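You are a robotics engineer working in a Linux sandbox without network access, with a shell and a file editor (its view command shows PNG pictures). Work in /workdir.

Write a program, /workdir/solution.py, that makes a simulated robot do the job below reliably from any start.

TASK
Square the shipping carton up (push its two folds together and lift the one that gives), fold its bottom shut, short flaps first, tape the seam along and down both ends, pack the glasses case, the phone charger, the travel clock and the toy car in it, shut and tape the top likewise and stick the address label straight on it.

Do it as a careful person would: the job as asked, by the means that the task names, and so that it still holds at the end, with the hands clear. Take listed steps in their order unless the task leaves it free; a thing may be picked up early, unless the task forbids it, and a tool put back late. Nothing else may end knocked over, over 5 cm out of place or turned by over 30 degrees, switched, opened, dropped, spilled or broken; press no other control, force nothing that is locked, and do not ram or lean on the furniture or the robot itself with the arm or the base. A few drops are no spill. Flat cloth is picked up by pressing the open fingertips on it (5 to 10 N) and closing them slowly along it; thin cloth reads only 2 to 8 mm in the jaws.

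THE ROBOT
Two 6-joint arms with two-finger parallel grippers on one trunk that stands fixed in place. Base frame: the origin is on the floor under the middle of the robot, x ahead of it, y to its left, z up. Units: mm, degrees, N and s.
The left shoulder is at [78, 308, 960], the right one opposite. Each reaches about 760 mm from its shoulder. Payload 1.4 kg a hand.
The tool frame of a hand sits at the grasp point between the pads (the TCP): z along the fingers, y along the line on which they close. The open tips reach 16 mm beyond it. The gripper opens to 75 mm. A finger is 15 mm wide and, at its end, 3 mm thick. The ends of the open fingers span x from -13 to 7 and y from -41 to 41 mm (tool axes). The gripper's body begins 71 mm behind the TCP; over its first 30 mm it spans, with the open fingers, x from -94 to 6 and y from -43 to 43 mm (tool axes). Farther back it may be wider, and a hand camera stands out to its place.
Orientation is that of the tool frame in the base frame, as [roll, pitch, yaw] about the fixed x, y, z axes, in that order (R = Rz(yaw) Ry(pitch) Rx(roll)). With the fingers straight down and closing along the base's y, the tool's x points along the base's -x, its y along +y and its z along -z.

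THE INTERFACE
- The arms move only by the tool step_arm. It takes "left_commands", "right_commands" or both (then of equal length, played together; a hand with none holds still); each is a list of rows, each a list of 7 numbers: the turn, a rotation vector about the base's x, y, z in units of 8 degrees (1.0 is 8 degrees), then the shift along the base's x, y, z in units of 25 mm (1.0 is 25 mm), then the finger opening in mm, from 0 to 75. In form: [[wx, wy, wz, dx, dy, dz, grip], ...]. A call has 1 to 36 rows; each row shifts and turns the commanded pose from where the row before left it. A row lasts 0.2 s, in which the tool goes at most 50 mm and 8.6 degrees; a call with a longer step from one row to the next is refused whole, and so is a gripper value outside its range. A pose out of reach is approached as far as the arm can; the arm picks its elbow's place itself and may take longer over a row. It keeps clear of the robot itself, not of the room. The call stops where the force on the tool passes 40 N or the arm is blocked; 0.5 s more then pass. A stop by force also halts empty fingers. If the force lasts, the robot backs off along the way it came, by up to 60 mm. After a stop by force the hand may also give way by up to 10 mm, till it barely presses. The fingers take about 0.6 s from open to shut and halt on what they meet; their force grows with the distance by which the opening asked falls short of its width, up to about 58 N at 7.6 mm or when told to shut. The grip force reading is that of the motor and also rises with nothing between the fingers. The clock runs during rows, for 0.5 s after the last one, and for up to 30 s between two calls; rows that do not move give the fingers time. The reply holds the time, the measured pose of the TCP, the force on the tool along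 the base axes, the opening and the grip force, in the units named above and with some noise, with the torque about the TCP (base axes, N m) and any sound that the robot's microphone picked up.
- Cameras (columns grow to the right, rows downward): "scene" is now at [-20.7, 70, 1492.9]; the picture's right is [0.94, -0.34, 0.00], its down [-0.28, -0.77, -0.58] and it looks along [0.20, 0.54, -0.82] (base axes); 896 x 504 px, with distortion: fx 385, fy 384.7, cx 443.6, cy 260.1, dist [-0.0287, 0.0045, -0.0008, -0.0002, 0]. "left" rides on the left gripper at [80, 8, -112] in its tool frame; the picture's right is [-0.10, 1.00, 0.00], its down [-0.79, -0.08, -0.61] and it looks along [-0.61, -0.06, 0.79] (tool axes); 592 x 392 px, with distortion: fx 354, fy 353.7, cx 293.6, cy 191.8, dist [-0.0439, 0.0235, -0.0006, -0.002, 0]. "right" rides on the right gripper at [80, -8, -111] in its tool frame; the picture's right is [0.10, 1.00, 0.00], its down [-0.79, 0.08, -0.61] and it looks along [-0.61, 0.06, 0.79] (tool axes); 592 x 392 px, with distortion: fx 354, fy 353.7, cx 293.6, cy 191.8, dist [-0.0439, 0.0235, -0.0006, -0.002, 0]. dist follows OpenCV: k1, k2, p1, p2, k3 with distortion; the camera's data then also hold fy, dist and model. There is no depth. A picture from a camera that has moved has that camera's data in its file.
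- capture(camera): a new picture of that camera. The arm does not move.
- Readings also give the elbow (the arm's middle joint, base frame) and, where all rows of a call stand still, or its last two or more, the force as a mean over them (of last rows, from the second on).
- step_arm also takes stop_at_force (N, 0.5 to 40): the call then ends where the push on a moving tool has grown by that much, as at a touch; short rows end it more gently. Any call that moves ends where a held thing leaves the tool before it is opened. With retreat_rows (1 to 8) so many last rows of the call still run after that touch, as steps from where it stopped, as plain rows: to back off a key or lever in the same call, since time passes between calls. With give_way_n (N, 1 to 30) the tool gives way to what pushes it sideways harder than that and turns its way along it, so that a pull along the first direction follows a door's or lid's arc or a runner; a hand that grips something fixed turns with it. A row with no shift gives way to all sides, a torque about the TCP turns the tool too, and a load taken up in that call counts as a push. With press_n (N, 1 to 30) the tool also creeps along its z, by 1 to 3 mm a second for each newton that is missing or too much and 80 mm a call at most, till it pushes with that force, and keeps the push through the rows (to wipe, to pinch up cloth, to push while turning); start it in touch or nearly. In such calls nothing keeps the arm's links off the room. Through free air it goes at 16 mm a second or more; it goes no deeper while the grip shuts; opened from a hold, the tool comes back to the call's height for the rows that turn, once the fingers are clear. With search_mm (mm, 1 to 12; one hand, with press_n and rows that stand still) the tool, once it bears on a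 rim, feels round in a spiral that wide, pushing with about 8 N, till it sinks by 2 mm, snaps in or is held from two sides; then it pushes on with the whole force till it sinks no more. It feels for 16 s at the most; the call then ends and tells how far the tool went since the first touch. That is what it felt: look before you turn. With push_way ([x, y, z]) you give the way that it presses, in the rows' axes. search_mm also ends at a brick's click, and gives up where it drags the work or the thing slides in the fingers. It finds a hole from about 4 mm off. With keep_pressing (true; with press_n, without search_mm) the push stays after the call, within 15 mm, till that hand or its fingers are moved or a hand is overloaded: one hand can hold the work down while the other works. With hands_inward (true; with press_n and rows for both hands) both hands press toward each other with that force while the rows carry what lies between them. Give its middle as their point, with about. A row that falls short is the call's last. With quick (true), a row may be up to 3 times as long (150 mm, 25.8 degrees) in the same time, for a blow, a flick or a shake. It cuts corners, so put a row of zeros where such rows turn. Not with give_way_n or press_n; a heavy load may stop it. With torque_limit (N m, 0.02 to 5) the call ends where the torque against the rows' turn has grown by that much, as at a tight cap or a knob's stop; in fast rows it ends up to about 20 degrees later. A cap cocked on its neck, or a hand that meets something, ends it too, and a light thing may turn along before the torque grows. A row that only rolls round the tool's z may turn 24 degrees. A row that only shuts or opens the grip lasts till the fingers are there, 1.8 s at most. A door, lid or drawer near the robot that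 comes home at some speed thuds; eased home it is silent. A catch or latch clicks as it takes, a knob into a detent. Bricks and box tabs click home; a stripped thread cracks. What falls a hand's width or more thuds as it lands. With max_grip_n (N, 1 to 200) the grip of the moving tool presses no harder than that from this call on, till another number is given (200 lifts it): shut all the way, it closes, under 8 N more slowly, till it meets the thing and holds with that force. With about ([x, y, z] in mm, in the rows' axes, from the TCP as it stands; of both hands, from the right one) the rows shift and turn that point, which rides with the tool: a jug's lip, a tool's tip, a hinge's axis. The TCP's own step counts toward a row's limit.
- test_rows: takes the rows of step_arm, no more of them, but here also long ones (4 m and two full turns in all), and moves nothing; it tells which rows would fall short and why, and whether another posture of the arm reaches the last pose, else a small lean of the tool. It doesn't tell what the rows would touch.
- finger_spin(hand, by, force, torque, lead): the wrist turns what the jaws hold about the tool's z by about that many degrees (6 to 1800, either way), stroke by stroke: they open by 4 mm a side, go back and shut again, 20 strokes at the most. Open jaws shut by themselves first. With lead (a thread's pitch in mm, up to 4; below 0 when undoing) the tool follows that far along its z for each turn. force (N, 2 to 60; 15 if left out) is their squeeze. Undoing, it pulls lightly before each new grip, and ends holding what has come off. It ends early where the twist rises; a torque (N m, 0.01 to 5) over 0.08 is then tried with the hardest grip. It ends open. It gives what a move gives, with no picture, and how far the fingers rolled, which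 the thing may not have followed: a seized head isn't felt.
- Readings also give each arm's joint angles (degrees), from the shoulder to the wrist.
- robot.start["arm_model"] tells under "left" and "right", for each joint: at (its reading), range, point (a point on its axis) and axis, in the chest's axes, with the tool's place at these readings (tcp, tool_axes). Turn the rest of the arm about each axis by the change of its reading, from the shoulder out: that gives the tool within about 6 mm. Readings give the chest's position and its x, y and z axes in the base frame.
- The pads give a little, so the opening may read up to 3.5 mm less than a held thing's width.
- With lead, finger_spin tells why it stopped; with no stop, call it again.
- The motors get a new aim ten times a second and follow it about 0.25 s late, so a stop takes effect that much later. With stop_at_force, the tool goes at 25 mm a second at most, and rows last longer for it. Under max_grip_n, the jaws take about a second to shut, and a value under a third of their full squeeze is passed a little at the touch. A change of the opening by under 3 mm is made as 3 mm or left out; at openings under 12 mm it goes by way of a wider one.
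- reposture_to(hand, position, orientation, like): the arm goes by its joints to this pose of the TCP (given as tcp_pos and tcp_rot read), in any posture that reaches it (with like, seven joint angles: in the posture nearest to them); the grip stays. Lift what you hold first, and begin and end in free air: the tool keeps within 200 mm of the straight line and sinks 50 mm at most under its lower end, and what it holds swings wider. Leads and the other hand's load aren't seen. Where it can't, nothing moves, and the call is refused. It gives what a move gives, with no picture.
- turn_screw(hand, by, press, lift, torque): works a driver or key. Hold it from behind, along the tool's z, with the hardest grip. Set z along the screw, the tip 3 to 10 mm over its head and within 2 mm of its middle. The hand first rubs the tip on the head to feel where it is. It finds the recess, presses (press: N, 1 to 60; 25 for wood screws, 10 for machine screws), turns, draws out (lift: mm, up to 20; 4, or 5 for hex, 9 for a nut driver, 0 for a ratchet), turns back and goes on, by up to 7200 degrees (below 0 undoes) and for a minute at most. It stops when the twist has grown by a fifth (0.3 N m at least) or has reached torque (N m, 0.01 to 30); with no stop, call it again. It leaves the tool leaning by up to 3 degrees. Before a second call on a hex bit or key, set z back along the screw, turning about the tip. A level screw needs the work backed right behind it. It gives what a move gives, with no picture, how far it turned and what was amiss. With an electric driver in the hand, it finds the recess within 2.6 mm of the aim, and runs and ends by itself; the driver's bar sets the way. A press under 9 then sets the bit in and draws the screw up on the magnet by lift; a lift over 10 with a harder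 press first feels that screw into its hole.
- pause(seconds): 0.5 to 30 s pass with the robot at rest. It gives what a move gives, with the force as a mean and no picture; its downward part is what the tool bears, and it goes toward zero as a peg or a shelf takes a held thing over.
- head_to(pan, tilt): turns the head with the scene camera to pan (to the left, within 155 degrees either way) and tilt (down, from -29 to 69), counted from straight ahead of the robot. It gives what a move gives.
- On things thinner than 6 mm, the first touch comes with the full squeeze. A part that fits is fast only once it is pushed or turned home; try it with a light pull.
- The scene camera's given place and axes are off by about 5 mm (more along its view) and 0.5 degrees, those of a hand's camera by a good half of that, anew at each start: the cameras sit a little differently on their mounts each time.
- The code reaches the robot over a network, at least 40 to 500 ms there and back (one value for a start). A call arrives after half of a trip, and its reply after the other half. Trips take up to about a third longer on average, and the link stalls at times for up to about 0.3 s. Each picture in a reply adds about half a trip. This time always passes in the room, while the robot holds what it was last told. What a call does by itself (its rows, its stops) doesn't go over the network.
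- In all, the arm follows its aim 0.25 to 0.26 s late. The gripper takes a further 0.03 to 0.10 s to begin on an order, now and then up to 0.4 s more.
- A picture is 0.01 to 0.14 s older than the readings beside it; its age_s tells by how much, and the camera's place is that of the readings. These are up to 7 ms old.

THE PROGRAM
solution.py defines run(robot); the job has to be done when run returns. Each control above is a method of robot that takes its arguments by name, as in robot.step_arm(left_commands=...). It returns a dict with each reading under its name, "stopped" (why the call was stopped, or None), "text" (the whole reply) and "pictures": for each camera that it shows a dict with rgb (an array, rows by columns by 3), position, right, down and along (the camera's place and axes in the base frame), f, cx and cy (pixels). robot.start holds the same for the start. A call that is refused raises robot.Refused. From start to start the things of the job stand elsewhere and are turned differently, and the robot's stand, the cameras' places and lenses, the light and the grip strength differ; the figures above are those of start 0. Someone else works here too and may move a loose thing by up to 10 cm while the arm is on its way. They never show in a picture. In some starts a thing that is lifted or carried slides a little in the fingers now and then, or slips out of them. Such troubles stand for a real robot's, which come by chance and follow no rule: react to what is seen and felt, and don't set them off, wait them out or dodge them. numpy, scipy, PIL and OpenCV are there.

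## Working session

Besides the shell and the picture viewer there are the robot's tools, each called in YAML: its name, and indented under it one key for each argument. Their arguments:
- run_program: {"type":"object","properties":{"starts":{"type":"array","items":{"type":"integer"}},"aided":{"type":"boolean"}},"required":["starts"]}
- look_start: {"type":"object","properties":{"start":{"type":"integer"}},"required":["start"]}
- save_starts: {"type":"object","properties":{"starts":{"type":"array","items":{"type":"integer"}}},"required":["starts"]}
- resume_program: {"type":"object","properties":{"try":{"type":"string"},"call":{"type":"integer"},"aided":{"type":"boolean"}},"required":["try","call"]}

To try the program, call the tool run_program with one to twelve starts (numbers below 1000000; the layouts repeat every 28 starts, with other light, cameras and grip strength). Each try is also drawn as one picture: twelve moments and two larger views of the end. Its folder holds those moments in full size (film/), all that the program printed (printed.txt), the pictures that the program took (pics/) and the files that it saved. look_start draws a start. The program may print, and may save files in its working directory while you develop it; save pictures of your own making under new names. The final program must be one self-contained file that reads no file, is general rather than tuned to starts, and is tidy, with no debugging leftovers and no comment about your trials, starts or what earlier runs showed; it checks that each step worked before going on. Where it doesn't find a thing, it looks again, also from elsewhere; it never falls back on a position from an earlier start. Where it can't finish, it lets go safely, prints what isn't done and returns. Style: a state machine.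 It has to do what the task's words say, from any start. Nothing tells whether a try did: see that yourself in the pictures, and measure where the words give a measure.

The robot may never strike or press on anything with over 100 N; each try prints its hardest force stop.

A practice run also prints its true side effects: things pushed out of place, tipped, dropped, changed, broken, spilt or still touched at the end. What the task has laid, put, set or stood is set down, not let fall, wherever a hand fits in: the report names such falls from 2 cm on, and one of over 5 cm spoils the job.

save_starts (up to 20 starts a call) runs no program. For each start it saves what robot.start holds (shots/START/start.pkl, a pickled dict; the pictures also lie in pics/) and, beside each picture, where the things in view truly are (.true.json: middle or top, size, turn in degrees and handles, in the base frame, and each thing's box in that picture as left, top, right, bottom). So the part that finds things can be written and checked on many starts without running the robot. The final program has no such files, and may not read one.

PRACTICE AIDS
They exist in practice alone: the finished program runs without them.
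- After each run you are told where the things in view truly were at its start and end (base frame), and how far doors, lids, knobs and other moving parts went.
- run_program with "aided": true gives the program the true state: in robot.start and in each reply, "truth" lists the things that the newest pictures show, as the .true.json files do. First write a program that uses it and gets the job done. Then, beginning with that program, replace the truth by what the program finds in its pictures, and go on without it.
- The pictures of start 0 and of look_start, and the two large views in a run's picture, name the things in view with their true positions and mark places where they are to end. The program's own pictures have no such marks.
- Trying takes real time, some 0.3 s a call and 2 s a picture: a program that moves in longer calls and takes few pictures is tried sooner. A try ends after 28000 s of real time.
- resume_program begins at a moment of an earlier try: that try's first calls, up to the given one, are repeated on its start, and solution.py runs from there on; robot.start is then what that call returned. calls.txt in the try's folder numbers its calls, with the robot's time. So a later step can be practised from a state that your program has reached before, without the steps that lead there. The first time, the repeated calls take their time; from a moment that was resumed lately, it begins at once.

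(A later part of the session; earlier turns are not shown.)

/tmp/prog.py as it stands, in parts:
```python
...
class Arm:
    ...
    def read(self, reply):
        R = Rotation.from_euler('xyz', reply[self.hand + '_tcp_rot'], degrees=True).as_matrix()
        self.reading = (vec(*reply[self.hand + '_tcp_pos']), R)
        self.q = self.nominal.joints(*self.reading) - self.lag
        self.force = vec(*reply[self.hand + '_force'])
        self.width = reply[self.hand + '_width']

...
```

```bash
cd /workdir && cat dev/all.py && cat dev/build.py && cat dev/ed.py && ls dev
```

```text
# the program's sources in one namespace
import glob,sys,pickle,json,time
open('/tmp/prog.py','w').write('\n\n'.join(open(f).read() for f in sorted(glob.glob('/workdir/src/*.py')))+'\nSTOP=FILM=[];RESUME=None;TRUTH=0\n'+open('/workdir/dev/hooks.py').read())
exec(compile(open('/tmp/prog.py').read(),'/tmp/prog.py','exec')); Dev.log=sys.stdout
class Pic(dict):
    def __getitem__(s,k): v=dict.__getitem__(s,k); return cv2.imdecode(v,1) if k=='rgb' and v.ndim<3 else v
def shots(run):
    f=open(run+'/shots.pkl','rb'); out=[]
    try:
        while 1: e=list(pickle.load(f)); e[2]=Pic(e[2]); out.append(e)
    except EOFError: return out
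class Fake:
    class Refused(Exception): pass
    start=pickle.load(open('/workdir/shots/27/start.pkl','rb'))
    def capture(s,camera): return {'pictures':{camera:s.pic}}
def job_at(d,pic=None):
    j=Dev.job=Job(Fake()); thaw(j,copy.deepcopy(d)); j.robot.pic=pic; return j
def job_of(pattern): return job_at(pickle.load(open(sorted(glob.glob('/workdir/runs/'+pattern))[-1],'rb'))[2])
np.set_printoptions(precision=1,suppress=True,linewidth=200)
def draw(im,view,blocks,col=(0,255,0),k=1,sp=4):
    o=Outline(view,blocks,sp); P=o.points(blocks)
    for (x,y),s in zip((view.project(P)+.5)*k-.5,view.shows(P)):
        if abs(x)<1e4 and abs(y)<1e4: cv2.circle(im,(round(x),round(y)),0,col if s else (255,0,255),-1)
def big(rgb,k=1): return cv2.resize(np.ascontiguousarray(rgb[...,::-1]),None,fx=k,fy=k,interpolation=cv2.INTER_CUBIC)
def tile(ims,cols,out='/tmp/m.png'):
    ims=list(ims)
    while len(ims)%cols: ims.append(ims[0]*0)
    cv2.imwrite(out,np.vstack([np.hstack(ims[i:i+cols]) for i in range(0,len(ims),cols)]))
TRUE={'tray':'lost property tray','feeder':'label feeder','label':'address label','gun':'red tape gun','case':'glasses case','charger':'phone charger','clock':'travel clock','car':'toy car'}

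def layouts(pat='05[12]_*'):
    for run in sorted(glob.glob('/workdir/runs/'+pat),key=lambda r:int(r.split('start')[1])):
        s=int(run.split('start')[1]); f='/workdir/runs/layout%02d.pkl'%s
        if not os.path.exists(f):
            S=shots(run); j=job_at(S[-1][3]); T={t['name']:t for e in S[::-1] for t in e[4]}
            for n,t in TRUE.items():
                if t in T: j.things[n]=Thing(n,on_table(T[t]['centre']),T[t]['yaw'])
            pickle.dump({n:(t.centre,t.yaw) for n,t in j.things.items()},open(f,'wb'))
    for f in sorted(glob.glob('/workdir/runs/layout*.pkl')):
        j=Dev.job=Job(Fake()); j.things={n:(Carton if n=='carton' else Thing)(n,*t) for n,t in pickle.load(open(f,'rb')).items()}
        for a in j.body.arms.values(): a.q=PARKED.copy(); a.forget()
        yield int(f[-6:-4]),j
def brief(ch): return ' '.join('%s %.0f/%.0f %s'%(h[0],c.room,c.merit,c.numbers.round().astype(int)) for h,c in ch.items())
def where(c): return '(%.0f %.0f %.0f)'%(*c.centre[:2],c.yaw)
def why(j,ch,ob):
    out=[]
    for h,c in ch.items():
        arm=j.body.arms[h]; L=[]
        for k,a in enumerate(c.aims):
            q=arm.joints(a); b=arm.balls(q,a.grip,c.ways.load)
            for n,v in (('lo',(q-Q_LOW)*(3,3,.9,3,3,3)),('hi',(Q_HIGH-q)*3),('near',a.near.gaps(b[:len(LEEWAY)])+LEEWAY),('tab',TABLE.gaps(b[:len(LEEWAY)])+LEEWAY),('ob',ob.gaps(b)+5*(b[:,3]<18)))+((('arm',gaps_between(b,ch[OTHER[h]].balls[k])-6),) if len(ch)>1 else ()):
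                L.append((v.min(),n,v.argmin(),k))
        L.sort(); seen=[]
        for v,n,i,k in L:
            if n not in [s[1] for s in seen] and v<25 and len(seen)<3: seen.append((v,n,i,k))
        out.append('%s%s '%(h[0],c.numbers.round().astype(int))+' '.join('%.0f:%s%d@%d'%s for s in seen))
    return ' | '.join(out)
def mock_at(n,state): return job_at(pickle.load(open('/tmp/mock_%d_%s.pkl'%(n,state),'rb')))
def topview(j,*extra,k=.4,arms=None):
    im=np.full((int(1100*k),int(1500*k),3),255,np.uint8); P=lambda p:(int((750-p[1])*k),int((1000-p[0])*k))
    def box(B,col):
        for b in B.balls(6): cv2.circle(im,P(b),0,col,-1)
    box(TRUNK,(0,0,0))
    for n,t in j.things.items(): box(t.blocks if n=='table' else t.bulk,(0,100,200) if n=='carton' else (120,120,120))
    for c in extra: box(c.blocks,(0,170,0))
    for B in arms or []:
        for b in B: cv2.circle(im,P(b),max(1,int(b[3]*k)),(255,0,0),1)
    return im
# build.py final | build.py [STOP=a,b] [FILM=a,b] [RESUME=runs/x/sNNNN_state.pkl] [FIRST=state] [STRICT=0] [X=dev/extra.py]
import sys,glob
src='\n\n'.join(open(f).read() for f in sorted(glob.glob('/workdir/src/*.py')))
src=src.replace('\n\n\n    # ---','\n\n    # ---')
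if sys.argv[1:]!=['final']:
    o=dict(a.split('=',1) for a in sys.argv[1:])
    src+='\nSTOP=%r; FILM=%r; RESUME=%r; FIRST=%r; STRICT=%s\n'%(o.get('STOP','').split(','),[f for f in o.get('FILM','').split(',') if f],o.get('RESUME') and ['/workdir/'+f for p in o['RESUME'].split(',') for f in glob.glob('runs/'+p)],o.get('FIRST'),o.get('STRICT','1'))
    src+='SET=%r\n'%o.get('SET','')+open('/workdir/dev/hooks.py').read()+(open(o['X']).read() if 'X' in o else '')
compile(src,'solution.py','exec'); open('/workdir/solution.py','w').write(src)
import glob
def sub(f,*pairs):
    f=f if '/' in f else glob.glob('/workdir/src/*%s*.py'%f)[0]; s=open(f).read()
    for a,b in zip(pairs[::2],pairs[1::2]):
        assert s.count(a)==1,(f,a,s.count(a)); s=s.replace(a,b)
    open(f,'w').write(s)
def put(f,text,after=None):
    """replace (or add) each def/class in text, at its indentation"""
    import re
    f=f if '/' in f else glob.glob('/workdir/src/*%s*.py'%f)[0]; L=open(f).read().rstrip('\n').split('\n')
    N=text.strip('\n').split('\n'); ind=len(N[0])-len(N[0].lstrip())
    def spans(L):
        out={}
        for i,l in enumerate(L):
            m=re.match(' {%d}(def|class) (\\w+)'%ind,l)
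            if m:
                a=i
                while a and L[a-1].strip().startswith('@'): a-=1
                b=i+1
                while b<len(L) and (not L[b].strip() or len(L[b])-len(L[b].lstrip())>ind): b+=1
                while not L[b-1].strip(): b-=1
                out.setdefault(m[2],[]).append((a,b))
        return out
    for name,((a,b),) in spans(N).items():
        S=spans(L)
        if name in S: assert len(S[name])==1,name; (c,d),=S[name]; L[c:d]=N[a:b]
        else: d=S[after][-1][1] if after else len(L); L[d:d]=['']*(1 if ind else 2)+N[a:b]
        after=name
    open(f,'w').write('\n'.join(L)+'\n')
L
__pycache__
all.py
build.py
cam.py
cf.py
ch1.py
crop.py
e18.py
e22.py
e23.py
e31.py
e33.py
e36.py
e39.py
e40.py
e42.py
e48.py
ed.py
film.py
gunlib.py
hooks.py
jumps.py
k1.py
k10.py
k2.py
k3.py
k4.py
k5.py
k6.py
k7.py
k8.py
k9.py
kin.py
last.sh
lg.sh
mkstate.py
mock.py
mock_eyes.py
mont.py
motion.py
p1.py
p2.py
p3.py
p4.py
p5.py
pics.py
pk.py
plane.py
pr3.py
pr4.py
probe081.py
probe_fit.py
probe_make.py
probe_make2.py
probe_make3.py
seen.py
shape.py
sq.py
state.py
surv.py
surv2.py
surv3.py
surv4.py
t1.py
t2.py
t3.py
v1.py
v2.py
v3.py
vk.py
x1.py
x_data.py
xlib.py
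ylib.py
```

```bash
cd /workdir && sed -n 95,450p src/b_arms.py
```

```text
    at: np.ndarray = field(default_factory=NONE.copy)
    push: np.ndarray = field(default_factory=NONE.copy)
    grip: float = None
    near: Blocks = field(default_factory=Blocks)
    brace: np.ndarray = field(default_factory=NONE.copy)             # a further push that the work does not yield to

    @property
    def tcp(self):
        return self.point - times(self.R, self.at)

    @property
    def wrench(self):
        return wrench_of(self.push + self.brace, times(self.R, self.at))

    def by(self, shift=NONE, **changes):
        return replace(self, point=self.point + shift, **changes)

    def holding(self, blocks):
        """Balls along the edges of what the tool takes here, in its axes."""
        return carried(blocks.balls(15), -self.tcp @ self.R, self.R.T)


@dataclass
class Load:
    """What a hand carries, in the tool's axes; the thing as it lay, and the aims above and at that place."""
    weight: float = 0.0
    centre: np.ndarray = field(default_factory=NONE.copy)
    balls: np.ndarray = field(default_factory=lambda: np.zeros((0, 4)))
    thing: object = None
    way_back: tuple = ()

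    def wrench(self, R):
        return wrench_of(Z * self.weight, R @ self.centre)


class Arm:
    """One arm's state, and the rows that bring its soft joints to an aim."""

    def __init__(self, hand, reply):
        self.hand = hand
        self.nominal = self.chain = Chain(hand)
        self.lag = np.zeros(6)
        self.load, self.free_bias = Load(), np.zeros(6)
        self.read(reply)
        self.grip = min(75, round(self.width))
        self.forget()

    def read(self, reply):
        R = Rotation.from_euler('xyz', reply[self.hand + '_tcp_rot'], degrees=True).as_matrix()
        self.reading = (vec(*reply[self.hand + '_tcp_pos']), R)
        self.q = self.nominal.joints(*self.reading) - self.lag
        self.force = vec(*reply[self.hand + '_force'])
        self.width = reply[self.hand + '_width']

    def here(self, at=NONE):
        p, R = self.chain.pose(self.q)
        return Aim(p + R @ at, R, at)

    def joints(self, aim):
        return self.chain.joints(aim.tcp, aim.R)

    def posture(self, q):
        return Aim(*self.chain.pose(q))

    def balls(self, q, grip=None, load=None):
        balls, load = self.chain.balls(q, max(self.width, self.grip) if grip is None else grip), load or self.load
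        if len(load.balls):
            balls = np.concatenate([balls, carried(load.balls, *self.chain.pose(q))], axis=-2)
        return balls

    def forget(self):
        """After a stop the robot commands about the pose that the tool has got to."""
        self.adrift = True
        self.aim = self.here()
        self.way = np.zeros(6)
        self.bias = np.zeros(6)
        self.command = self.nominal.pose(self.q + self.lag + self.give(self.q, self.load.wrench(self.aim.R)))

    def take_up(self, load):
        self.load, self.free_bias = load, self.bias

    def let_go(self):
        self.load, self.bias = Load(), self.free_bias

    def give(self, q, wrench):
        """How far the joints yield when the tool exerts a wrench."""
        if not wrench.any():
            return np.zeros(6)
        return np.degrees(times(self.chain.jacobian(q), wrench) / 1000 / STIFFNESS)

    def rows_needed(self, aim, step, turn):
        return max(norm(aim.tcp - self.aim.tcp) / step, norm(rotvec(aim.R @ self.aim.R.T)) / turn,
                   norm(aim.push - self.aim.push) / 2.5, 1 if aim.grip is None else 1 + abs(aim.grip - self.grip) // 7)

    def rows_to(self, aim, count):
        old, old_grip, rows = self.aim, self.grip, []
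        begin, swing = old.tcp + old.R @ aim.at, rotvec(aim.R @ old.R.T)
        last = self.joints(old)
        for s in np.arange(1, count + 1) / count:
            R = from_rotvec(swing * s) @ old.R
            q = self.chain.joints(begin + (aim.point - begin) * s - R @ aim.at, R)
            self.way = np.clip(self.way + (q - last) / 0.15, -1, 1)
            self.lag = np.clip(self.lag + q - last, -LASH, LASH)
            if aim.grip is not None:
                self.grip = old_grip + (aim.grip - old_grip) * s
            wrench = old.wrench + (aim.wrench - old.wrench) * s
            wanted = q + self.lag + self.bias + SLACK * self.way + self.give(q, wrench + self.load.wrench(R))
            rows.append(self.row_to(*self.nominal.pose(np.clip(wanted, Q_LOW, Q_HIGH))))
            last = q
        self.aim = replace(aim, grip=None)
        return rows

    def row_to(self, p, R):
        shift, swing = p - self.command[0], rotvec(R @ self.command[1].T)
        share = min(1.0, 49 / max(norm(shift), 1e-9), 8.5 / max(norm(swing), 1e-9))
        self.command = (self.command[0] + shift * share, from_rotvec(swing * share) @ self.command[1])
        return [float(value) for value in (*swing * share / 8, *shift * share / 25, np.clip(self.grip, 0, 75))]

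    def take_back(self, rows):
        """Strike rows that were not run from the command."""
        p, R = self.command
        for row in rows[::-1]:
            p, R = p - 25 * vec(*row[3:6]), from_rotvec(-8 * vec(*row[:3])) @ R
        self.forget()
        self.command = p, R

    def correct(self):
        """Shift the command by what the joints have missed, and by their slack where they must turn back."""
        miss = self.joints(self.aim) - self.q
        way = np.sign(miss) * (abs(miss) > 0.06)
        self.bias = np.clip(self.bias + miss * abs(way), -2.0, 2.0)
        self.way = np.where(way * self.way < 0, 0.5 * way, self.way)

    def miss(self):
        return self.here(self.aim.at).point - self.aim.point

    def lack(self):
        """How far the tool has stayed behind in the way that it pushes."""
        return -dot(self.miss(), self.aim.push) / max(norm(self.aim.push), 1e-9)

    def is_there(self, tolerance):
        return max(norm(self.miss()), norm(rotvec(self.aim.R @ self.here().R.T))) < tolerance


def joint_room(q):
    """By how much the joint nearest to its end stays clear of it."""
    return np.minimum(q - Q_LOW, Q_HIGH - q).min(axis=-1)


def joint_line(a, b, step):
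    return np.linspace(a, b, max(2, math.ceil(abs(b - a).max() / step) + 1))


def find_route(start, goal, is_free, clearance):
    """Postures between which straight moves of the joints are free; two trees grow till they meet."""
    rng = np.random.default_rng(0)
    trees = [[[start]], [[goal]]]
    for tree, reach in itertools.product(trees, (5, 8, 12, 16)):
        around = np.clip(tree[-1][-1] + reach * unit(rng.normal(size=(150, 6))), Q_LOW + 1, Q_HIGH - 1)
        clearest = around[np.argsort(np.exp(-clearance(around) / 12).sum(axis=1))[:20]]
        tree += itertools.islice((tree[-1] + [q] for q in clearest if is_free(tree[-1][-1], q)), 1)
    for k in range(500):
        grown, other = trees[k % 2], trees[1 - k % 2]
        target = rng.dirichlet((0.6, 0.6, 0.6)) @ [start, goal, PARKED] + rng.normal(0, 5 + k / 15, 6)
        target = np.clip(target, Q_LOW + 3, Q_HIGH - 3)
        branch = min(grown, key=lambda path: norm(path[-1] - target))
        target = branch[-1] + (target - branch[-1]) * min(1, rng.uniform(8, 50) / norm(target - branch[-1]))
        if not is_free(branch[-1], target):
            continue
        grown.append(branch + [target])
        partner = min(other, key=lambda path: norm(path[-1] - target))
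        if is_free(target, partner[-1]):
            path = (grown[-1] + partner[::-1])[::1 if k % 2 == 0 else -1]
            route, reached = [start], 0
            while reached < len(path) - 1:
                reached = next((j for j in range(len(path) - 1, reached + 1, -1)
                                if is_free(path[reached], path[j])), reached + 1)
                route.append(path[reached])
            return route
    return None


class Body:
    """Both arms."""

    def __init__(self, robot):
        self.robot = robot
        self.arms = {hand: Arm(hand, robot.start) for hand in HANDS}
        self.left, self.right = self.arms.values()

    def take(self, reply):
        for arm in self.arms.values():
            arm.read(reply)
        return reply

    def move(self, left=None, right=None, step=30.0, turn=6.0, rest=0, **options):
        """Lead the hands through their aims, in time with each other; tell why the robot stopped, if it did."""
        paths = {self.arms[hand]: [path] if isinstance(path, Aim) else list(path)
                 for hand, path in zip(HANDS, (left, right)) if path}
        rows = {arm: [] for arm in paths}
        for arm in paths:
            if arm.adrift:
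                self.restate(arm)
        for k in range(max(map(len, paths.values()))):
            aims = {arm: path[min(k, len(path) - 1)] for arm, path in paths.items()}
            count = math.ceil(max(arm.rows_needed(aim, step, turn) for arm, aim in aims.items()))
            for arm, aim in aims.items():
                rows[arm] += arm.rows_to(aim, count)
        for arm in rows:
            rows[arm] += [arm.row_to(*arm.command)] * rest
        for k in range(0, len(rows[arm]), 36):
            stopped = self.send({arm: rows[arm][k:] for arm in rows}, options)
            if stopped:
                return stopped
        return None

    def restate(self, arm):
        """Tell the robot a hand's pose outright, since rows only add to whatever it commands."""
        p, R = arm.command
        with suppress(self.robot.Refused):
            self.take(self.robot.reposture_to(hand=arm.hand, position=p.tolist(), like=np.insert(arm.q, 2, 0).tolist(),
                                              orientation=Rotation.from_matrix(R).as_euler('xyz', True).tolist()))
            arm.adrift = False

    def send(self, rows, options):
        """Run as many rows as one call takes. A stop resets both commands, a row out of reach only its own hand's."""
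        reply = self.take(self.robot.step_arm(**{arm.hand + '_commands': rows[arm][:36] for arm in rows}, **options))
        short = dict(re.findall(r'(left|right) hand out of reach[^:]*: row (\d+)', reply['text']))
        for hand, arm in self.arms.items():
            if reply['stopped'] or hand in short:
                arm.forget()
            elif short:
                arm.take_back(rows.get(arm, [])[min(map(int, short.values())):])
        return reply['stopped'] or short and 'out of reach'

    def go(self, may_slip=False, **move):
        """A move that must not be stopped, unless by something that may well slip from between the fingers."""
        stopped = self.move(**move)
        if may_slip and 'left the tool' in str(stopped):
            stopped = self.move(**move)
        if stopped:
            raise Setback(f'the arm was stopped ({stopped})')

    def settle(self, *hands, tolerance=1.2):
        """Bring hands that are in free air exactly to their aims."""
        for _ in range(4):
            astray = [self.arms[hand] for hand in hands if not self.arms[hand].is_there(tolerance)]
            if not astray:
                return
            for arm in astray:
                arm.correct()
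            self.go(**{arm.hand: arm.aim for arm in astray})
        if max(norm(arm.miss()) for arm in astray) > 13:
            raise Setback("something is in the hand's way")

    def reach(self, tolerance=1.2, step=30.0, **paths):
        self.go(step=step, **paths)
        self.settle(*paths, tolerance=tolerance)

    def insist(self, **paths):
        """Lead hands against something that yields; each pushes the harder, the more it stays behind."""
        more = dict.fromkeys(paths, 0.0)
        for aims in zip(*paths.values()):
            for _ in range(4):
                harder = {hand: aim.by(push=aim.push * (1 + more[hand] / max(norm(aim.push), 3)))
                          for hand, aim in zip(paths, aims)}
                self.go(may_slip=True, step=7, turn=4, **harder)
                lacks = {hand: self.arms[hand].lack() for hand in paths}
                more = {hand: np.clip(more[hand] + np.clip(lack / 6, -1.5, 1.5), -2, 7) * bool(lack)
                        for hand, lack in lacks.items()}
                if max(lacks.values()) < 6:
                    break
            if max(lacks.values()) > 20:
                raise Setback('the card does not yield')

    def feel(self, hand, way, aim):
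        """Press lightly on a surface at an aim; tell by how much it lies off the aim."""
        self.go(step=5, **{hand: [aim.by(push=NONE), aim.by(way, push=way * 4)]})
        return way * dot(self.arms[hand].here(aim.at).point - aim.point, way)

    def set_grip(self, force=200, **openings):
        for hand, opening in openings.items():
            self.arms[hand].grip = opening
        self.move(rest=2, max_grip_n=force, **{hand: self.arms[hand].aim for hand in openings})

    def set_down(self, hand):
        """Lower what a hand holds till it rests on something, and let go."""
        arm = self.arms[hand]
        height = TABLE.gaps(arm.balls(arm.q)).min()
        self.move(step=5, stop_at_force=8, **{hand: arm.here().by(Z * -height)})
        arm.let_go()
        self.set_grip(**{hand: 75})

    def clearance(self, obstacles, **postures):
        """For each ball of the arms at these postures, its distance from the obstacles and from the other arm."""
        balls = {hand: arm.balls(postures.get(hand, arm.q)) for hand, arm in self.arms.items()}
        return np.concatenate([np.minimum((obstacles + TABLE).gaps(balls[hand]),
                                          gaps_between(balls[hand], balls[OTHER[hand]])) for hand in postures], axis=-1)

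    def route(self, obstacles, margin, **goals):
        """A free way for one hand, or a straight and free one for both, as their postures; None if there is none."""
        starts = {hand: self.arms[hand].joints(self.arms[hand].aim) for hand in goals}
        ends = {hand: self.arms[hand].joints(goal) for hand, goal in goals.items()}
        start, end = (np.concatenate(list(postures.values())) for postures in (starts, ends))
        at_start, at_end = self.clearance(obstacles, **starts), self.clearance(obstacles, **ends)

        def clearance(postures):
            return self.clearance(obstacles, **dict(zip(goals, np.hsplit(postures, len(goals)))))

        def is_free(a, b):
            line = joint_line(a, b, 2.0)
            wanted = np.minimum(at_start + 0.5 * norm(line - start)[:, None], at_end + 0.5 * norm(line - end)[:, None])
            return bool((clearance(line) > np.minimum(wanted - 3, margin)).all())

        if is_free(start, end):
            return [start, end]
        return find_route(start, end, is_free, clearance) if len(goals) == 1 else None

    def follow(self, route, **goals):
        line = np.vstack([joint_line(a, b, 0.3) for a, b in zip(route, route[1:])])
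        lines = dict(zip(goals, np.hsplit(line, len(goals))))
        poses = [self.arms[hand].chain.pose(lines[hand]) for hand in goals]
        rows = np.max([np.maximum(norm(np.diff(p, axis=0)) / 40, norm(rotvec(R[1:] @ R[:-1].transpose(0, 2, 1))) / 7.2)
                       for p, R in poses], axis=0).cumsum()
        marks = np.searchsorted(rows, np.arange(0.5, rows[-1] - 0.3))
        self.go(step=48, turn=8.4, **{hand: [*map(self.arms[hand].posture, lines[hand][marks]), goal.by(grip=None)]
                                      for hand, goal in goals.items()})

    def travel(self, obstacles, **goals):
        """Take hands to their goals through free air: together if the straight way is free, else one by one."""
        def gap_to_other(hand):
            arm, other = self.arms[hand], self.arms[OTHER[hand]]
            return gaps_between(arm.balls(arm.joints(goals[hand])), other.balls(other.q)).min()

        singles = [{hand: goals[hand]} for hand in sorted(goals, key=gap_to_other)[::-1] if gap_to_other(hand) > 0]
        for margin, movers in itertools.product((22, 8, 0), [goals] * (len(goals) - 1) + singles):
            route = self.route(obstacles, margin, **movers)
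            if route:
                self.follow(route, **movers)
                for hand in goals.keys() - movers.keys():
                    self.travel(obstacles, **{hand: goals[hand]})
                return
        raise Setback('the arm has no free way')

    def back_off(self, obstacles):
        """End all pushing, and draw each hand that is near something straight away from it."""
        for hand, arm in self.arms.items():
            here, arm.bias = arm.here(), np.zeros(6)
            now = self.clearance(obstacles, **{hand: arm.q})
            ways = np.vstack([Z, -here.R[:, 2], unit(np.random.default_rng(0).normal(size=(80, 3)))])
            shifts = ways[:, None] * np.arange(6, 61, 6)[:, None] * (now.min() < 25)
            q = arm.joints(here.by(shifts))
            gaps = self.clearance(obstacles, **{hand: q})
            nearer = np.minimum(gaps - np.minimum(now, 15), 0).min(axis=(1, 2))
            merit = np.minimum(gaps[:, -1], 40).mean(axis=1) + 2 * nearer + 5 * np.minimum(joint_room(q[:, -1]), 0)
            self.move(step=10, **{hand: [here, here.by(shifts[merit.argmax(), -1])]})
```

```bash
cd /workdir && cat dev/hooks.py && cat runs/100_start81/printed.txt | head -60
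```

```text
# appended to the sources in development builds: logging, saving and resuming
import pickle,time,traceback,os
np.set_printoptions(precision=1,suppress=True,linewidth=220)
class Dev: truth=None; log=None; n=0; t=0; T={}; job=None; shots=None; tn={}
def say(*a):
    if Dev.log is None: Dev.log=open('log.txt','w')
    print(*[('%.1f'%x if isinstance(x,float) else x) for x in a],file=Dev.log,flush=True)
class Spy:
    def __init__(s,robot): s.r=robot; s.start=robot.start; s.Refused=robot.Refused
    def __getattr__(s,name):
        def call(**k):
            Dev.n+=1; r=getattr(s.r,name)(**k); Dev.t=r.get('time_s',Dev.t); Dev.truth=r.get('truth')
            for t in r.get('truth') or []: n=t['name'].replace('shipping carton','C'); Dev.T[n]=t; Dev.tn[n]=Dev.n
            odd=[l[:260] for l in r['text'].split('\n') if l and not l.startswith(('taken','stops so far','time_s','chest','head p','left joints allow','right joints allow')+tuple(h+'_'+k for h in HANDS for k in ('tcp','force:','wrist','width','gripper_f','joint','elbow','mean')))]
            if odd: say('  >>',Dev.n,*odd)
            if name=='capture':
                Dev.shots=Dev.shots or open('shots.pkl','wb'); c=k['camera']
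                pickle.dump((Dev.n,c,dict(r['pictures'][c],rgb=cv2.imencode('.png',np.asarray(r['pictures'][c]['rgb'],np.uint8))[1]),freeze(),r.get('truth'),[f.name for f in traceback.extract_stack()[-9:-2]],Dev.state),Dev.shots); Dev.shots.flush()
            return r
        return call
def freeze():
    j=Dev.job; return dict(arms=j.body.arms,eyes={k:v for k,v in j.eyes.__dict__.items() if k not in('robot','body')},job={k:v for k,v in j.__dict__.items() if k not in('robot','body','eyes')})
def thaw(j,d):
    for h in HANDS: j.body.arms[h].__dict__.update(d['arms'][h].__dict__)
    j.eyes.__dict__.update(d['eyes']); j.__dict__.update(d['job']); j.gun_home=j.gun_home or d['job'].get('gun_rest')
def truth():
    T={n:t for n,t in Dev.T.items() if Dev.tn[n]==Dev.n}
    return ' '.join('%s=%.0f'%(''.join('k' if w=='back' else w[0] for w in n.split()[1:]),t['now']) for n,t in sorted(T.items()) if 'now' in t and abs(t['now'])>2.5 and abs(t['now']-90.5)>1.5 and n not in('C back wall','C left wall'))+(' C=%d,%d,%d/%d/%d'%(*T['C']['centre'],T['C']['yaw'],T['C']['tilt']) if 'C' in T else '')+''.join(' %s=%s'%(n,{k:v for k,v in t.items() if k not in('name','box','handles')}) for n,t in T.items() if 'tape' in n and 'gun' not in n)+gun_error(T)+''.join(' %s=%d,%d,%d/%d/%d'%(n.split()[1],*t['centre'],t['yaw'],t['tilt']) for n,t in T.items() if n in('glasses case','phone charger','travel clock','toy car','address label') and Dev.state in('pack','take_label','stick_label','smooth_label') and moved(n,t))
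def moved(n,t,last={}):
    m=norm(last.get(n,NONE)-t['centre'])>1; last[n]=vec(*t['centre']); return m
def gun_error(T):
    a=Dev.job.body.left; t=T.get('red tape gun')
    if not t or a.load.weight<3: return ''
    g=t; C=T.get('C'); w=heading(g['yaw']-90)*sin(g['tilt'])+Z*cos(g['tilt']); u=rot(w,-10.4)@-unit(vec(*g['handles'][0])-g['centre'])
    if not C or g['tilt']<60: return ''
    u=heading(g['yaw'])*math.sqrt(1-u[2]**2)+Z*u[2]; side=heading(g['yaw']-90); v0=cross(side,u); b=np.degrees(np.arcsin(np.clip(cos(g['tilt'])/v0[2],-1,1))); w=side*cos(b)+v0*sin(b)
    yaw=wrap(C['yaw']+45,180)-45; top=vec(*C['centre'])+heading(C['yaw']+90)*76.85*(1 if C['centre'][2]>830 else -1)+Z*52.5
    return ' R%s b%.0f y%.0f'%(((g['centre']+143*u-52*cross(w,u)-top)@rot(Z,yaw)).round().astype(int),np.degrees(np.arccos(-u[2])),g['yaw']-yaw)
_move=Body.move
def move(self,left=None,right=None,**k):
    st=[f.name for f in traceback.extract_stack()[-7:-1] if f.name!='move']; P=[[p] if isinstance(p,Aim) else list(p or []) for p in (left,right)]; left,right=P
    if max(map(len,P))>1 and 'follow' not in st and any(n in st for n in FILM):
        for i in range(max(map(len,P))):
            r=move(self,*[p and p[min(i,len(p)-1)] for p in P],**k)
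            if r: break
        return r
    r=_move(self,left,right,**k)
    if 'follow' not in st and 'settle' not in st:
        say('%d %s'%(Dev.n,[n for n in st if n not in('go','reach')][-1][:4]),*['%s %d,%d,%d p%.0f w%.0f'%(a.hand[0],*a.miss().round(),norm(a.aim.push),a.width) for a,p in zip(self.arms.values(),(left,right)) if p],truth())
        if FILM and any(n in st for n in FILM): [self.robot.capture(camera=c) for c in ('scene','right','left') if c=='scene' or c in FILM]
    return r
Body.move=move
_corr=Arm.correct; _settle=Body.settle
def corr(a): Dev.sl.append('%s%.1f'%(a.hand[0],norm(a.miss()))); _corr(a)
def settle(b,*h,**k):
    Dev.sl=[]; _settle(b,*h,**k); print(Dev.n,Dev.state,*Dev.sl,'=',*['%.1f'%norm(b.arms[x].miss()) for x in h],file=open('settle.txt','a'))
Arm.correct=corr; Body.settle=settle; Dev.state=''
_re=Body.restate
def restate(b,a):
    p=a.reading[0]; _re(b,a)
    if norm(a.reading[0]-p)>2 or a.adrift: say('  restate',a.hand[0],(a.reading[0]-p).round(),a.adrift)
Body.restate=restate
def tell(c): return '(%.0f %.0f %.1f) %s c%.0f %s'%(*c.centre[:2],c.yaw,'LS'[not c.lying],c.corner,np.round(c.upper).astype(int))
_match=match_carton
def match_carton(view,g,*a):
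    c,sh=_match(view,g,*a); e=''
    if Dev.tn.get('C')==Dev.n: k=1 if any(c.lower) else 3; e='err %s %.1f'%(((c.flap(k).hinge+c.flap(k,-1).hinge)/2-Dev.T['C']['centre']).round(),c.yaw-Dev.T['C']['yaw'])
    say('  seen',Dev.n,tell(g),'->',tell(c),'%.2f'%sh,e,truth().split(' C=')[0]); return c,sh
_search=search
def search(view,t,*a,**k):
    sc,f=_search(view,t,*a,**k)
    if Dev.n>50: say('  found',Dev.n,t.name,'%.2f'%sc,(f.centre-t.centre)[:2],'%.0f'%(f.yaw-t.yaw))
    return sc,f
_fe=fit_edges
def fit_edges(m,cues,*a,**k):
    r=_fe(m,cues,*a,**k)
    if len(cues)>5: say('  shares',*['%.0f'%(100*s) for s in np.percentile(r[1],(0,25,50))])
    return r
_sv=survey
def survey(v): r=_sv(v); say('  survey',*['%s %.2f'%(n,s) for n,(s,t) in r.items() if s<CONVINCING[n]+.06]); return r
_he=handle_end
def handle_end(v): r=_he(v); say('  handle',float(r)); return r
_ts=tape_shows
def tape_shows(*a): r=_ts(*a); say('  tape',''.join('.#'[int(x)] for x in r)); return r
def brief(ch): return ' '.join('%s %.0f/%.0f %s'%(h[0],c.room,c.merit,c.numbers.round().astype(int)) for h,c in ch.items())
def spy(cls,name,show):
    f=getattr(cls,name)
    def g(*a,**k): r=f(*a,**k); say('  '+name,show(r)); return r
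    setattr(cls,name,g)
spy(Job,'plan',brief); spy(Body,'feel',lambda r:r)
Aim.brace=NONE
def register():
    import sys,types
    m=sys.modules.setdefault('prog',types.ModuleType('prog'))
    for c in (Chain,Arm,Aim,Load,Thing,Carton,Blocks,View,Flap): c.__module__='prog'; setattr(m,c.__name__,c)
register()
def run(robot):
    robot=Spy(robot)
    if 'left_tcp_pos' not in robot.start: robot.start=robot.pause(seconds=0.5)
    job=Dev.job=Job(robot); state=job.look_round
    if RESUME:
        off=lambda s:sum(norm(s[2]['arms'][h].reading[0]-job.body.arms[h].reading[0]) for h in HANDS)
        n,name,d=st=min((pickle.load(open(f,'rb')) for f in RESUME),key=off); say('resumed',n,name,float(off(st))); [a.__dict__.update(adrift=True) for a in job.body.arms.values()]; thaw(job,d); Dev.n+=n; exec(SET); state=getattr(job,FIRST or name,None) or job.next_state()
    fails=0
    while state and state.__name__ not in STOP:
        job.in_a_row=fails; job.body.left.adrift=job.body.right.adrift=True; Dev.state=state.__name__; pickle.dump((Dev.n,state.__name__,freeze()),open('s%04d_%s.pkl'%(Dev.n,state.__name__),'wb')); say('==',state.__name__,Dev.n,'t',Dev.t,'cpu',time.process_time())
        try: state(); fails*=state==job.recover; state=job.next_state()
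        except Exception as e:
            say(traceback.format_exc()[-700:] if not isinstance(e,Setback) else 'SETBACK %s %s'%(e,[f.name for f in traceback.extract_tb(e.__traceback__)][1:])); print(Dev.n,state.__name__,str(e)[:50]); fails+=1; job.setbacks+=1; state=job.recover
            if fails>=STRICT or not isinstance(e,Setback): return
    name=state.__name__ if state else 'end'; pickle.dump((Dev.n,name,freeze()),open('s%04d_%s.pkl'%(Dev.n,name),'wb')); say('== stop',name,Dev.n,Dev.t)
    try: 'extra' in globals() and extra(job)
    except Exception as e: say(traceback.format_exc()[-700:]); print('extra failed',e)
232 tape the tape has not stuck all the way
289 tape the tape has not stuck all the way
349 tape the tape has not stuck all the way
408 tape the tape has not stuck all the way
542 tape the tape has not stuck all the way
597 tape the tape has not stuck all the way
652 tape the tape has not stuck all the way
1019 tape the tape has not stuck all the way
1076 tape the tape has not stuck all the way
1135 tape the tape has not stuck all the way
1252 tape the tape has not stuck all the way
1305 tape the tape has not stuck all the way
1362 tape the tape has not stuck all the way
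```

```bash
cd /workdir && grep -n "== tape" runs/100_start81/log.txt | head -30; awk '/== tape/{n++} n==1||n==5' runs/100_start81/log.txt | cut -c1-260 | head -90
```

```text
102:== tape 181 t 413.8 cpu 221.9
142:== tape 240 t 536.0 cpu 231.6
176:== tape 297 t 636.8 cpu 238.4
214:== tape 357 t 789.6 cpu 277.7
254:== tape 416 t 941.0 cpu 323.5
285:== tape 471 t 1083.9 cpu 361.6
328:== tape 550 t 1279.1 cpu 401.5
363:== tape 605 t 1378.8 cpu 406.9
406:== tape 660 t 1523.4 cpu 447.5
569:== tape 936 t 2114.9 cpu 640.9
621:== tape 1027 t 2374.4 cpu 706.9
656:== tape 1084 t 2474.0 cpu 711.3
694:== tape 1143 t 2619.1 cpu 751.1
722:== tape 1181 t 2698.7 cpu 755.3
765:== tape 1260 t 2898.5 cpu 799.1
799:== tape 1313 t 2990.6 cpu 803.4
835:== tape 1370 t 3135.4 cpu 839.6
== tape 181 t 413.8 cpu 221.9
  plan l 25/25 [  0   0 -85 280]
  restate l [ 1.  0. -2.] False
  found 185 gun 0.83 [-6.7 -2.3] -0
  plan l 25/24 [ 7 -8  0]
190 slid l -1,-1,-1 p0 w50 kbf=53 fbf=46 lbf=89 rbf=89 C=462,38,866/-30/90
  plan l 25/25 [  1  -2 -89 279]
  found 193 gun 0.80 [ 2.6 -0. ] 1
  plan l 13/13 [-2 60]
  plan l 16/16 [-2 60]
199 take l 3,-1,2 p0 w60 kbf=53 fbf=46 lbf=89 rbf=89 C=462,38,866/-30/90
202 set_ l 0,0,0 p0 w22 kbf=53 fbf=46 lbf=89 rbf=89 C=462,38,866/-30/90
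  handle 7.8
204 take l 2,-1,2 p0 w22 kbf=53 fbf=46 lbf=89 rbf=89 C=462,38,866/-30/90
  plan l 25/25 [48] r 25/21 [ 77  34  76 145]
  handle 7.7
  plan l 25/25 [48] r 25/21 [ 77  34  76 145]
213 tape r -2,2,-4 p14 w0 kbf=53 C=466,41,866/-29/90 R[22 17 85] b50 y-2
214 tape l -1,2,7 p0 w22 kbf=53 C=466,41,866/-29/90 R[22 21 72] b51 y-1
  >> 218 heard: rip, rip, rip, rip
219 tape l 2,-9,-1 p0 w22  C=466,41,866/-29/90 R[-125    8  -24] b59 y-2
221 feel l -2,9,-4 p4 w22  C=467,42,866/-29/90 R[-120   21  -28] b56 y0
  feel [-2.1]
  >> 222 heard: snap
223 tape l -3,4,0 p0 w22 r -1,1,-7 p0 w0  C=464,39,866/-30/90 R[-153   19   17] b44 y1
227 put_ l 3,0,1 p0 w22  C=464,39,866/-30/90
228 put_ l 1,-2,1 p0 w60  C=464,39,866/-30/90
  seen 231 (500 101 -30.4) S c90 [90 90 90 90] -> (500 104 -30.6) S c90 [90 90 90 90] 0.68 err [-3. -1.  1.] -0.6 
  seen 231 (500 101 -30.4) S c90 [90 51 90 55] -> (498 106 -31.0) S c90 [90 85 90 49] 0.67 err [-6.  1.  1.] -1.0 
  seen 231 (500 101 -30.4) S c90 [90 90 90 90] -> (500 104 -30.6) S c90 [90 90 90 90] 0.68 err [-3. -1.  1.] -0.6 
  seen 231 (500 101 -30.4) S c90 [90 51 90 55] -> (498 106 -31.0) S c90 [90 85 90 49] 0.67 err [-6.  1.  1.] -1.0 
  tape .#########
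SETBACK the tape has not stuck all the way ['tape', 'check_tape']
== recover 232 t 526.4 cpu 231.2
  restate l [-3. -2.  0.] False
234 reco l -5,0,3 p0 w75  C=464,39,866/-30/90
236 reco r -1,2,2 p0 w25  C=464,39,866/-30/90
237 back l -2,0,1 p0 w75  C=464,39,866/-30/90
238 back r -2,-2,2 p0 w25  C=464,39,866/-30/90
  seen 240 (500 104 -30.6) S c90 [90 90 90 90] -> (500 104 -30.8) S c90 [90 90 90 90] 0.70 err [-3. -1.  1.] -0.8 
== tape 416 t 941.0 cpu 323.5
  plan l 25/25 [43 12  0] r 25/25 [43 15  0]
423 perf l 0,4,1 p0 w75 r -2,0,2 p0 w74  C=499,-46,866/-47/90
  seen 426 (552 3 -46.0) S c90 [90 90 90 90] -> (551 5 -47.0) S c90 [90 90 90 90] 0.77 err [-4. -2.  1.] -0.0 
  seen 426 (534 61 -47.7) S c90 [90 90 90 90] -> (551 5 -47.0) S c90 [90 90 90 90] 0.77 err [-4. -2.  1.] 0.0 
  plan l 25/25 [  0   0 -85 280]
  found 432 gun 0.81 [1.8 1.6] -0
  plan l 25/25 [ 0 60]
  plan l 25/25 [ 0 60]
438 take l 1,-1,2 p0 w60  C=499,-46,866/-47/90
442 set_ l 0,-1,0 p0 w22  C=499,-46,866/-47/90
  handle 7.7
444 take l 2,0,3 p0 w22  C=499,-46,866/-47/90
  plan l 25/25 [48] r 25/21 [ 74  33  92 155]
  handle 7.6
  plan l 25/25 [48] r 25/21 [ 74  33  92 155]
453 tape r -3,1,-4 p14 w0  C=499,-46,866/-47/90 R[16  3 35] b49 y0
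454 tape l -1,-1,3 p0 w22  C=499,-46,866/-47/90 R[18  6 22] b50 y1
  >> 459 heard: rip, rip, rip, rip
460 tape l -1,-1,1 p0 w22  C=499,-46,866/-47/90 R[-137   12  -20] b58 y1
  >> 461 heard: rip
461 feel l -3,-1,-4 p4 w22  C=499,-46,866/-47/90 R[-124   11  -28] b57 y1
  feel [0.0]
  >> 462 heard: rip, snap
463 tape l 3,-1,2 p0 w22 r -1,3,-3 p0 w0  C=496,-47,866/-47/90 R[-145   16   21] b44 y1
467 put_ l 2,2,2 p0 w22  C=496,-47,866/-47/90
468 put_ l 3,0,3 p0 w60  C=496,-47,866/-47/90
  seen 470 (551 5 -47.0) S c90 [90 90 90 90] -> (550 3 -47.5) S c90 [90 90 90 90] 0.75 err [-3. -2.  1.] -0.5 
  seen 470 (551 5 -47.0) S c90 [90 90 90 90] -> (550 3 -47.5) S c90 [90 90 90 90] 0.75 err [-3. -2.  1.] -0.5 
  tape ##########
  tape ########
```

```bash
cd /workdir && grep -E "^  tape|== tape|R\[" runs/100_start81/log.txt | grep -v feel | sed -E 's/.*(C=[^ ]*) (R\[[^]]*\]) (b[0-9]+ y-?[0-9]+)/\2 \3/' | tr '\n' ' ' | sed 's/== tape/\n/g' | cut -c1-230
```

```text
 181 t 413.8 cpu 221.9 R[22 17 85] b50 y-2 R[22 21 72] b51 y-1 R[-125    8  -24] b59 y-2 R[-153   19   17] b44 y1   tape .######### 
 240 t 536.0 cpu 231.6 R[21 12 39] b51 y0 R[21 14 22] b50 y1 R[-130   19  -23] b59 y0 R[-153   26   16] b44 y2   tape .######### 
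 297 t 636.8 cpu 238.4 R[20 12 34] b49 y-2 R[20 10 11] b49 y-2 R[-132   26  -21] b59 y-2 R[-147   25   20] b44 y2   tape .######### 
 357 t 789.6 cpu 277.7 R[20  4 37] b50 y1 R[19  3 16] b50 y0 R[-133   13  -23] b59 y1 R[-150   14   19] b44 y2   tape ##########   tape ..###### 
 416 t 941.0 cpu 323.5 R[16  3 35] b49 y0 R[18  6 22] b50 y1 R[-137   12  -20] b58 y1 R[-145   16   21] b44 y1   tape ##########   tape ######## 
 471 t 1083.9 cpu 361.6 R[ 7  6 37] b49 y0 R[ 8  6 22] b49 y0 R[-145   12  -22] b58 y-1 R[-152   18   23] b44 y2   tape #####################   tape ........ 
 550 t 1279.1 cpu 401.5 R[12  4 36] b49 y-2 R[12  5 27] b50 y-1 R[-143   17  -19] b58 y-2 R[-152   16   23] b44 y-1   tape #####################   tape ........ 
 605 t 1378.8 cpu 406.9 R[14 11 36] b49 y-1 R[16 12 21] b50 y-1 R[-137   21  -17] b59 y-1 R[-156   25   17] b43 y1   tape #####################   tape ........ 
 660 t 1523.4 cpu 447.5 R[11 -2 34] b49 y-2 R[13 -2 19] b49 y-2 R[-143   10  -18] b59 y-2 R[-152   10   24] b44 y-2   tape #####################   tape ######## 
 936 t 2114.9 cpu 640.9 R[14 25 87] b50 y0 R[15 26 71] b50 y0 R[-143   13  -26] b58 y0 R[-159   12   19] b43 y1   tape ##########   tape #....... 
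 1027 t 2374.4 cpu 706.9 R[10  9 35] b50 y1 R[ 9  9 21] b50 y1 R[-141   14  -16] b59 y1 R[-159   10   18] b44 y2   tape ##########   tape #....... 
 1084 t 2474.0 cpu 711.3 R[ 9 11 35] b49 y0 R[ 5 11 15] b48 y0 R[-140   23  -15] b59 y1 R[-158   17   17] b43 y2   tape ##########   tape ##...... 
 1143 t 2619.1 cpu 751.1 R[12  0 36] b49 y1 R[14  2 22] b50 y1 R[-141   11  -19] b59 y1 R[-155    4   18] b43 y3   tape ##########   tape ######## 
 1181 t 2698.7 cpu 755.3 R[19 12 34] b53 y1 R[18 13 16] b53 y1 R[-128   18  -18] b60 y1 R[-154   20   17] b43 y3   tape .........############ 
 1260 t 2898.5 cpu 799.1 R[15 17 31] b53 y2 R[19 15 23] b53 y1 R[-139   22  -20] b59 y1 R[-151   21   17] b43 y3   tape .........############ 
 1313 t 2990.6 cpu 803.4 R[19 16 36] b50 y1 R[22 16 29] b51 y1 R[-130   23  -20] b59 y2 R[-147   22   17] b44 y2   tape .........############ 
 1370 t 3135.4 cpu 839.6 R[20  3 40] b50 y0 R[22  2 26] b51 y0 R[-134   12  -18] b59 y1 R[-149    8   19] b43 y2   tape #####################   tape ######## 
```

```bash
cd /workdir && cat > dev/lat.py <<'E'
import re,glob,sys,numpy as np
for run in sorted(sum((glob.glob('runs/%s_start*'%r) for r in sys.argv[1:]),[])):
    txt=open(run+'/log.txt').read(); out=[]
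    for seg in txt.split('== ')[1:]:
        if not seg.startswith('tape'): continue
        R=[list(map(int,m.split())) for l in seg.split('\n') if re.match(r'\d+ tape',l) for m in re.findall(r'R\[([^\]]*)\]',l)]
        if len(R)>=4: out.append('%d,%d,%d%s'%(R[1][1],R[2][1],R[3][1],'X' if 'SETBACK' in seg else ''))
    print(run[5:],' | '.join(out[:7]))
E
python3 dev/lat.py 091 093 095 100
```

```text
091_start41 
091_start42 
091_start43 
091_start44 
091_start45 
091_start46 
091_start47 
091_start48 
091_start49 
091_start50 
091_start51 
091_start52 
093_start44 
095_start65 15,-4,-4 | -7,-7,-4 | 18,6,2 | 0,4,6
095_start66 
095_start67 11,-1,5 | -4,-7,-8 | 15,7,3 | 1,1,-1
095_start68 21,-3,-4 | -6,-16,-4 | 12,-9,-12 | -5,-14,-22X | -1,-11,-16
095_start69 
095_start70 9,-11,-7 | -10,-17,-9X | -4,-16,-6X | -15,-24,-17X
095_start71 13,-2,1 | -3,2,9 | 13,5,-4 | 1,-5,-15
095_start72 
095_start73 12,7,6 | 2,-1,-6X | -1,-1,-6 | 16,10,-4 | 3,2,-7X | 2,-2,-9
095_start74 19,3,4 | 9,10,7 | 21,10,5 | 7,5,0
095_start75 11,-1,-3 | -7,-7,-5 | 13,3,-4 | -2,6,-1
095_start76 12,2,-5 | 1,3,-8 | 16,10,-2 | -3,1,-9X | 1,4,1
100_start77 10,6,1 | 6,9,7 | 16,8,5 | 0,4,4
100_start78 
100_start79 23,3,5 | 5,1,2 | 27,6,4X | 5,3,-2 | 7,8,8
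100_start80 6,-6,-2 | -3,3,7 | 17,0,1 | 0,-1,1
100_start81 21,8,19X | 14,19,26X | 10,26,25X | 3,13,14X | 6,12,16 | 6,12,18X | 5,17,16X
100_start82 12,-1,8 | -4,-1,7X | -3,0,5 | 14,4,6 | -3,0,-4
100_start83 12,-5,2 | -1,5,5 | 16,0,-5 | 0,1,-5
100_start85 19,5,5 | -4,0,4 | 16,7,0 | -5,-5,-1
100_start86 15,7,1 | -2,3,2 | 14,2,0 | 3,6,6
100_start87 13,2,6 | -2,2,2 | 12,-4,-8 | -4,0,-1
100_start88 12,4,-2 | 11,2,-1 | 2,8,-1
100_start89 12,9,12 | 0,9,11 | 16,16,11X | 0,15,9 | 3,5,7
```

```bash
cd /workdir; cat dev/pics.py
```

```text
# pics.py run scale cols call:x0,y0,x1,y1 ... : pictures that a run took, cropped
exec(open('/workdir/dev/all.py').read())
S={e[0]:e for e in shots(sorted(glob.glob('/workdir/runs/'+sys.argv[1]))[-1])}; ims=[]; W=int(sys.argv[2])
for a in sys.argv[4:]:
    n,*c=map(int,a.replace(':',',').split(',')); im=S[n][2]['rgb']
    if c: im=im[c[1]:c[1]+c[2]*2//3,c[0]:c[0]+c[2]]
    im=cv2.resize(big(im),(W,W*2//3),interpolation=cv2.INTER_CUBIC); cv2.putText(im,str(n),(3,14),0,.5,(0,255,255)); ims.append(im)
tile(ims,int(sys.argv[3]))
```

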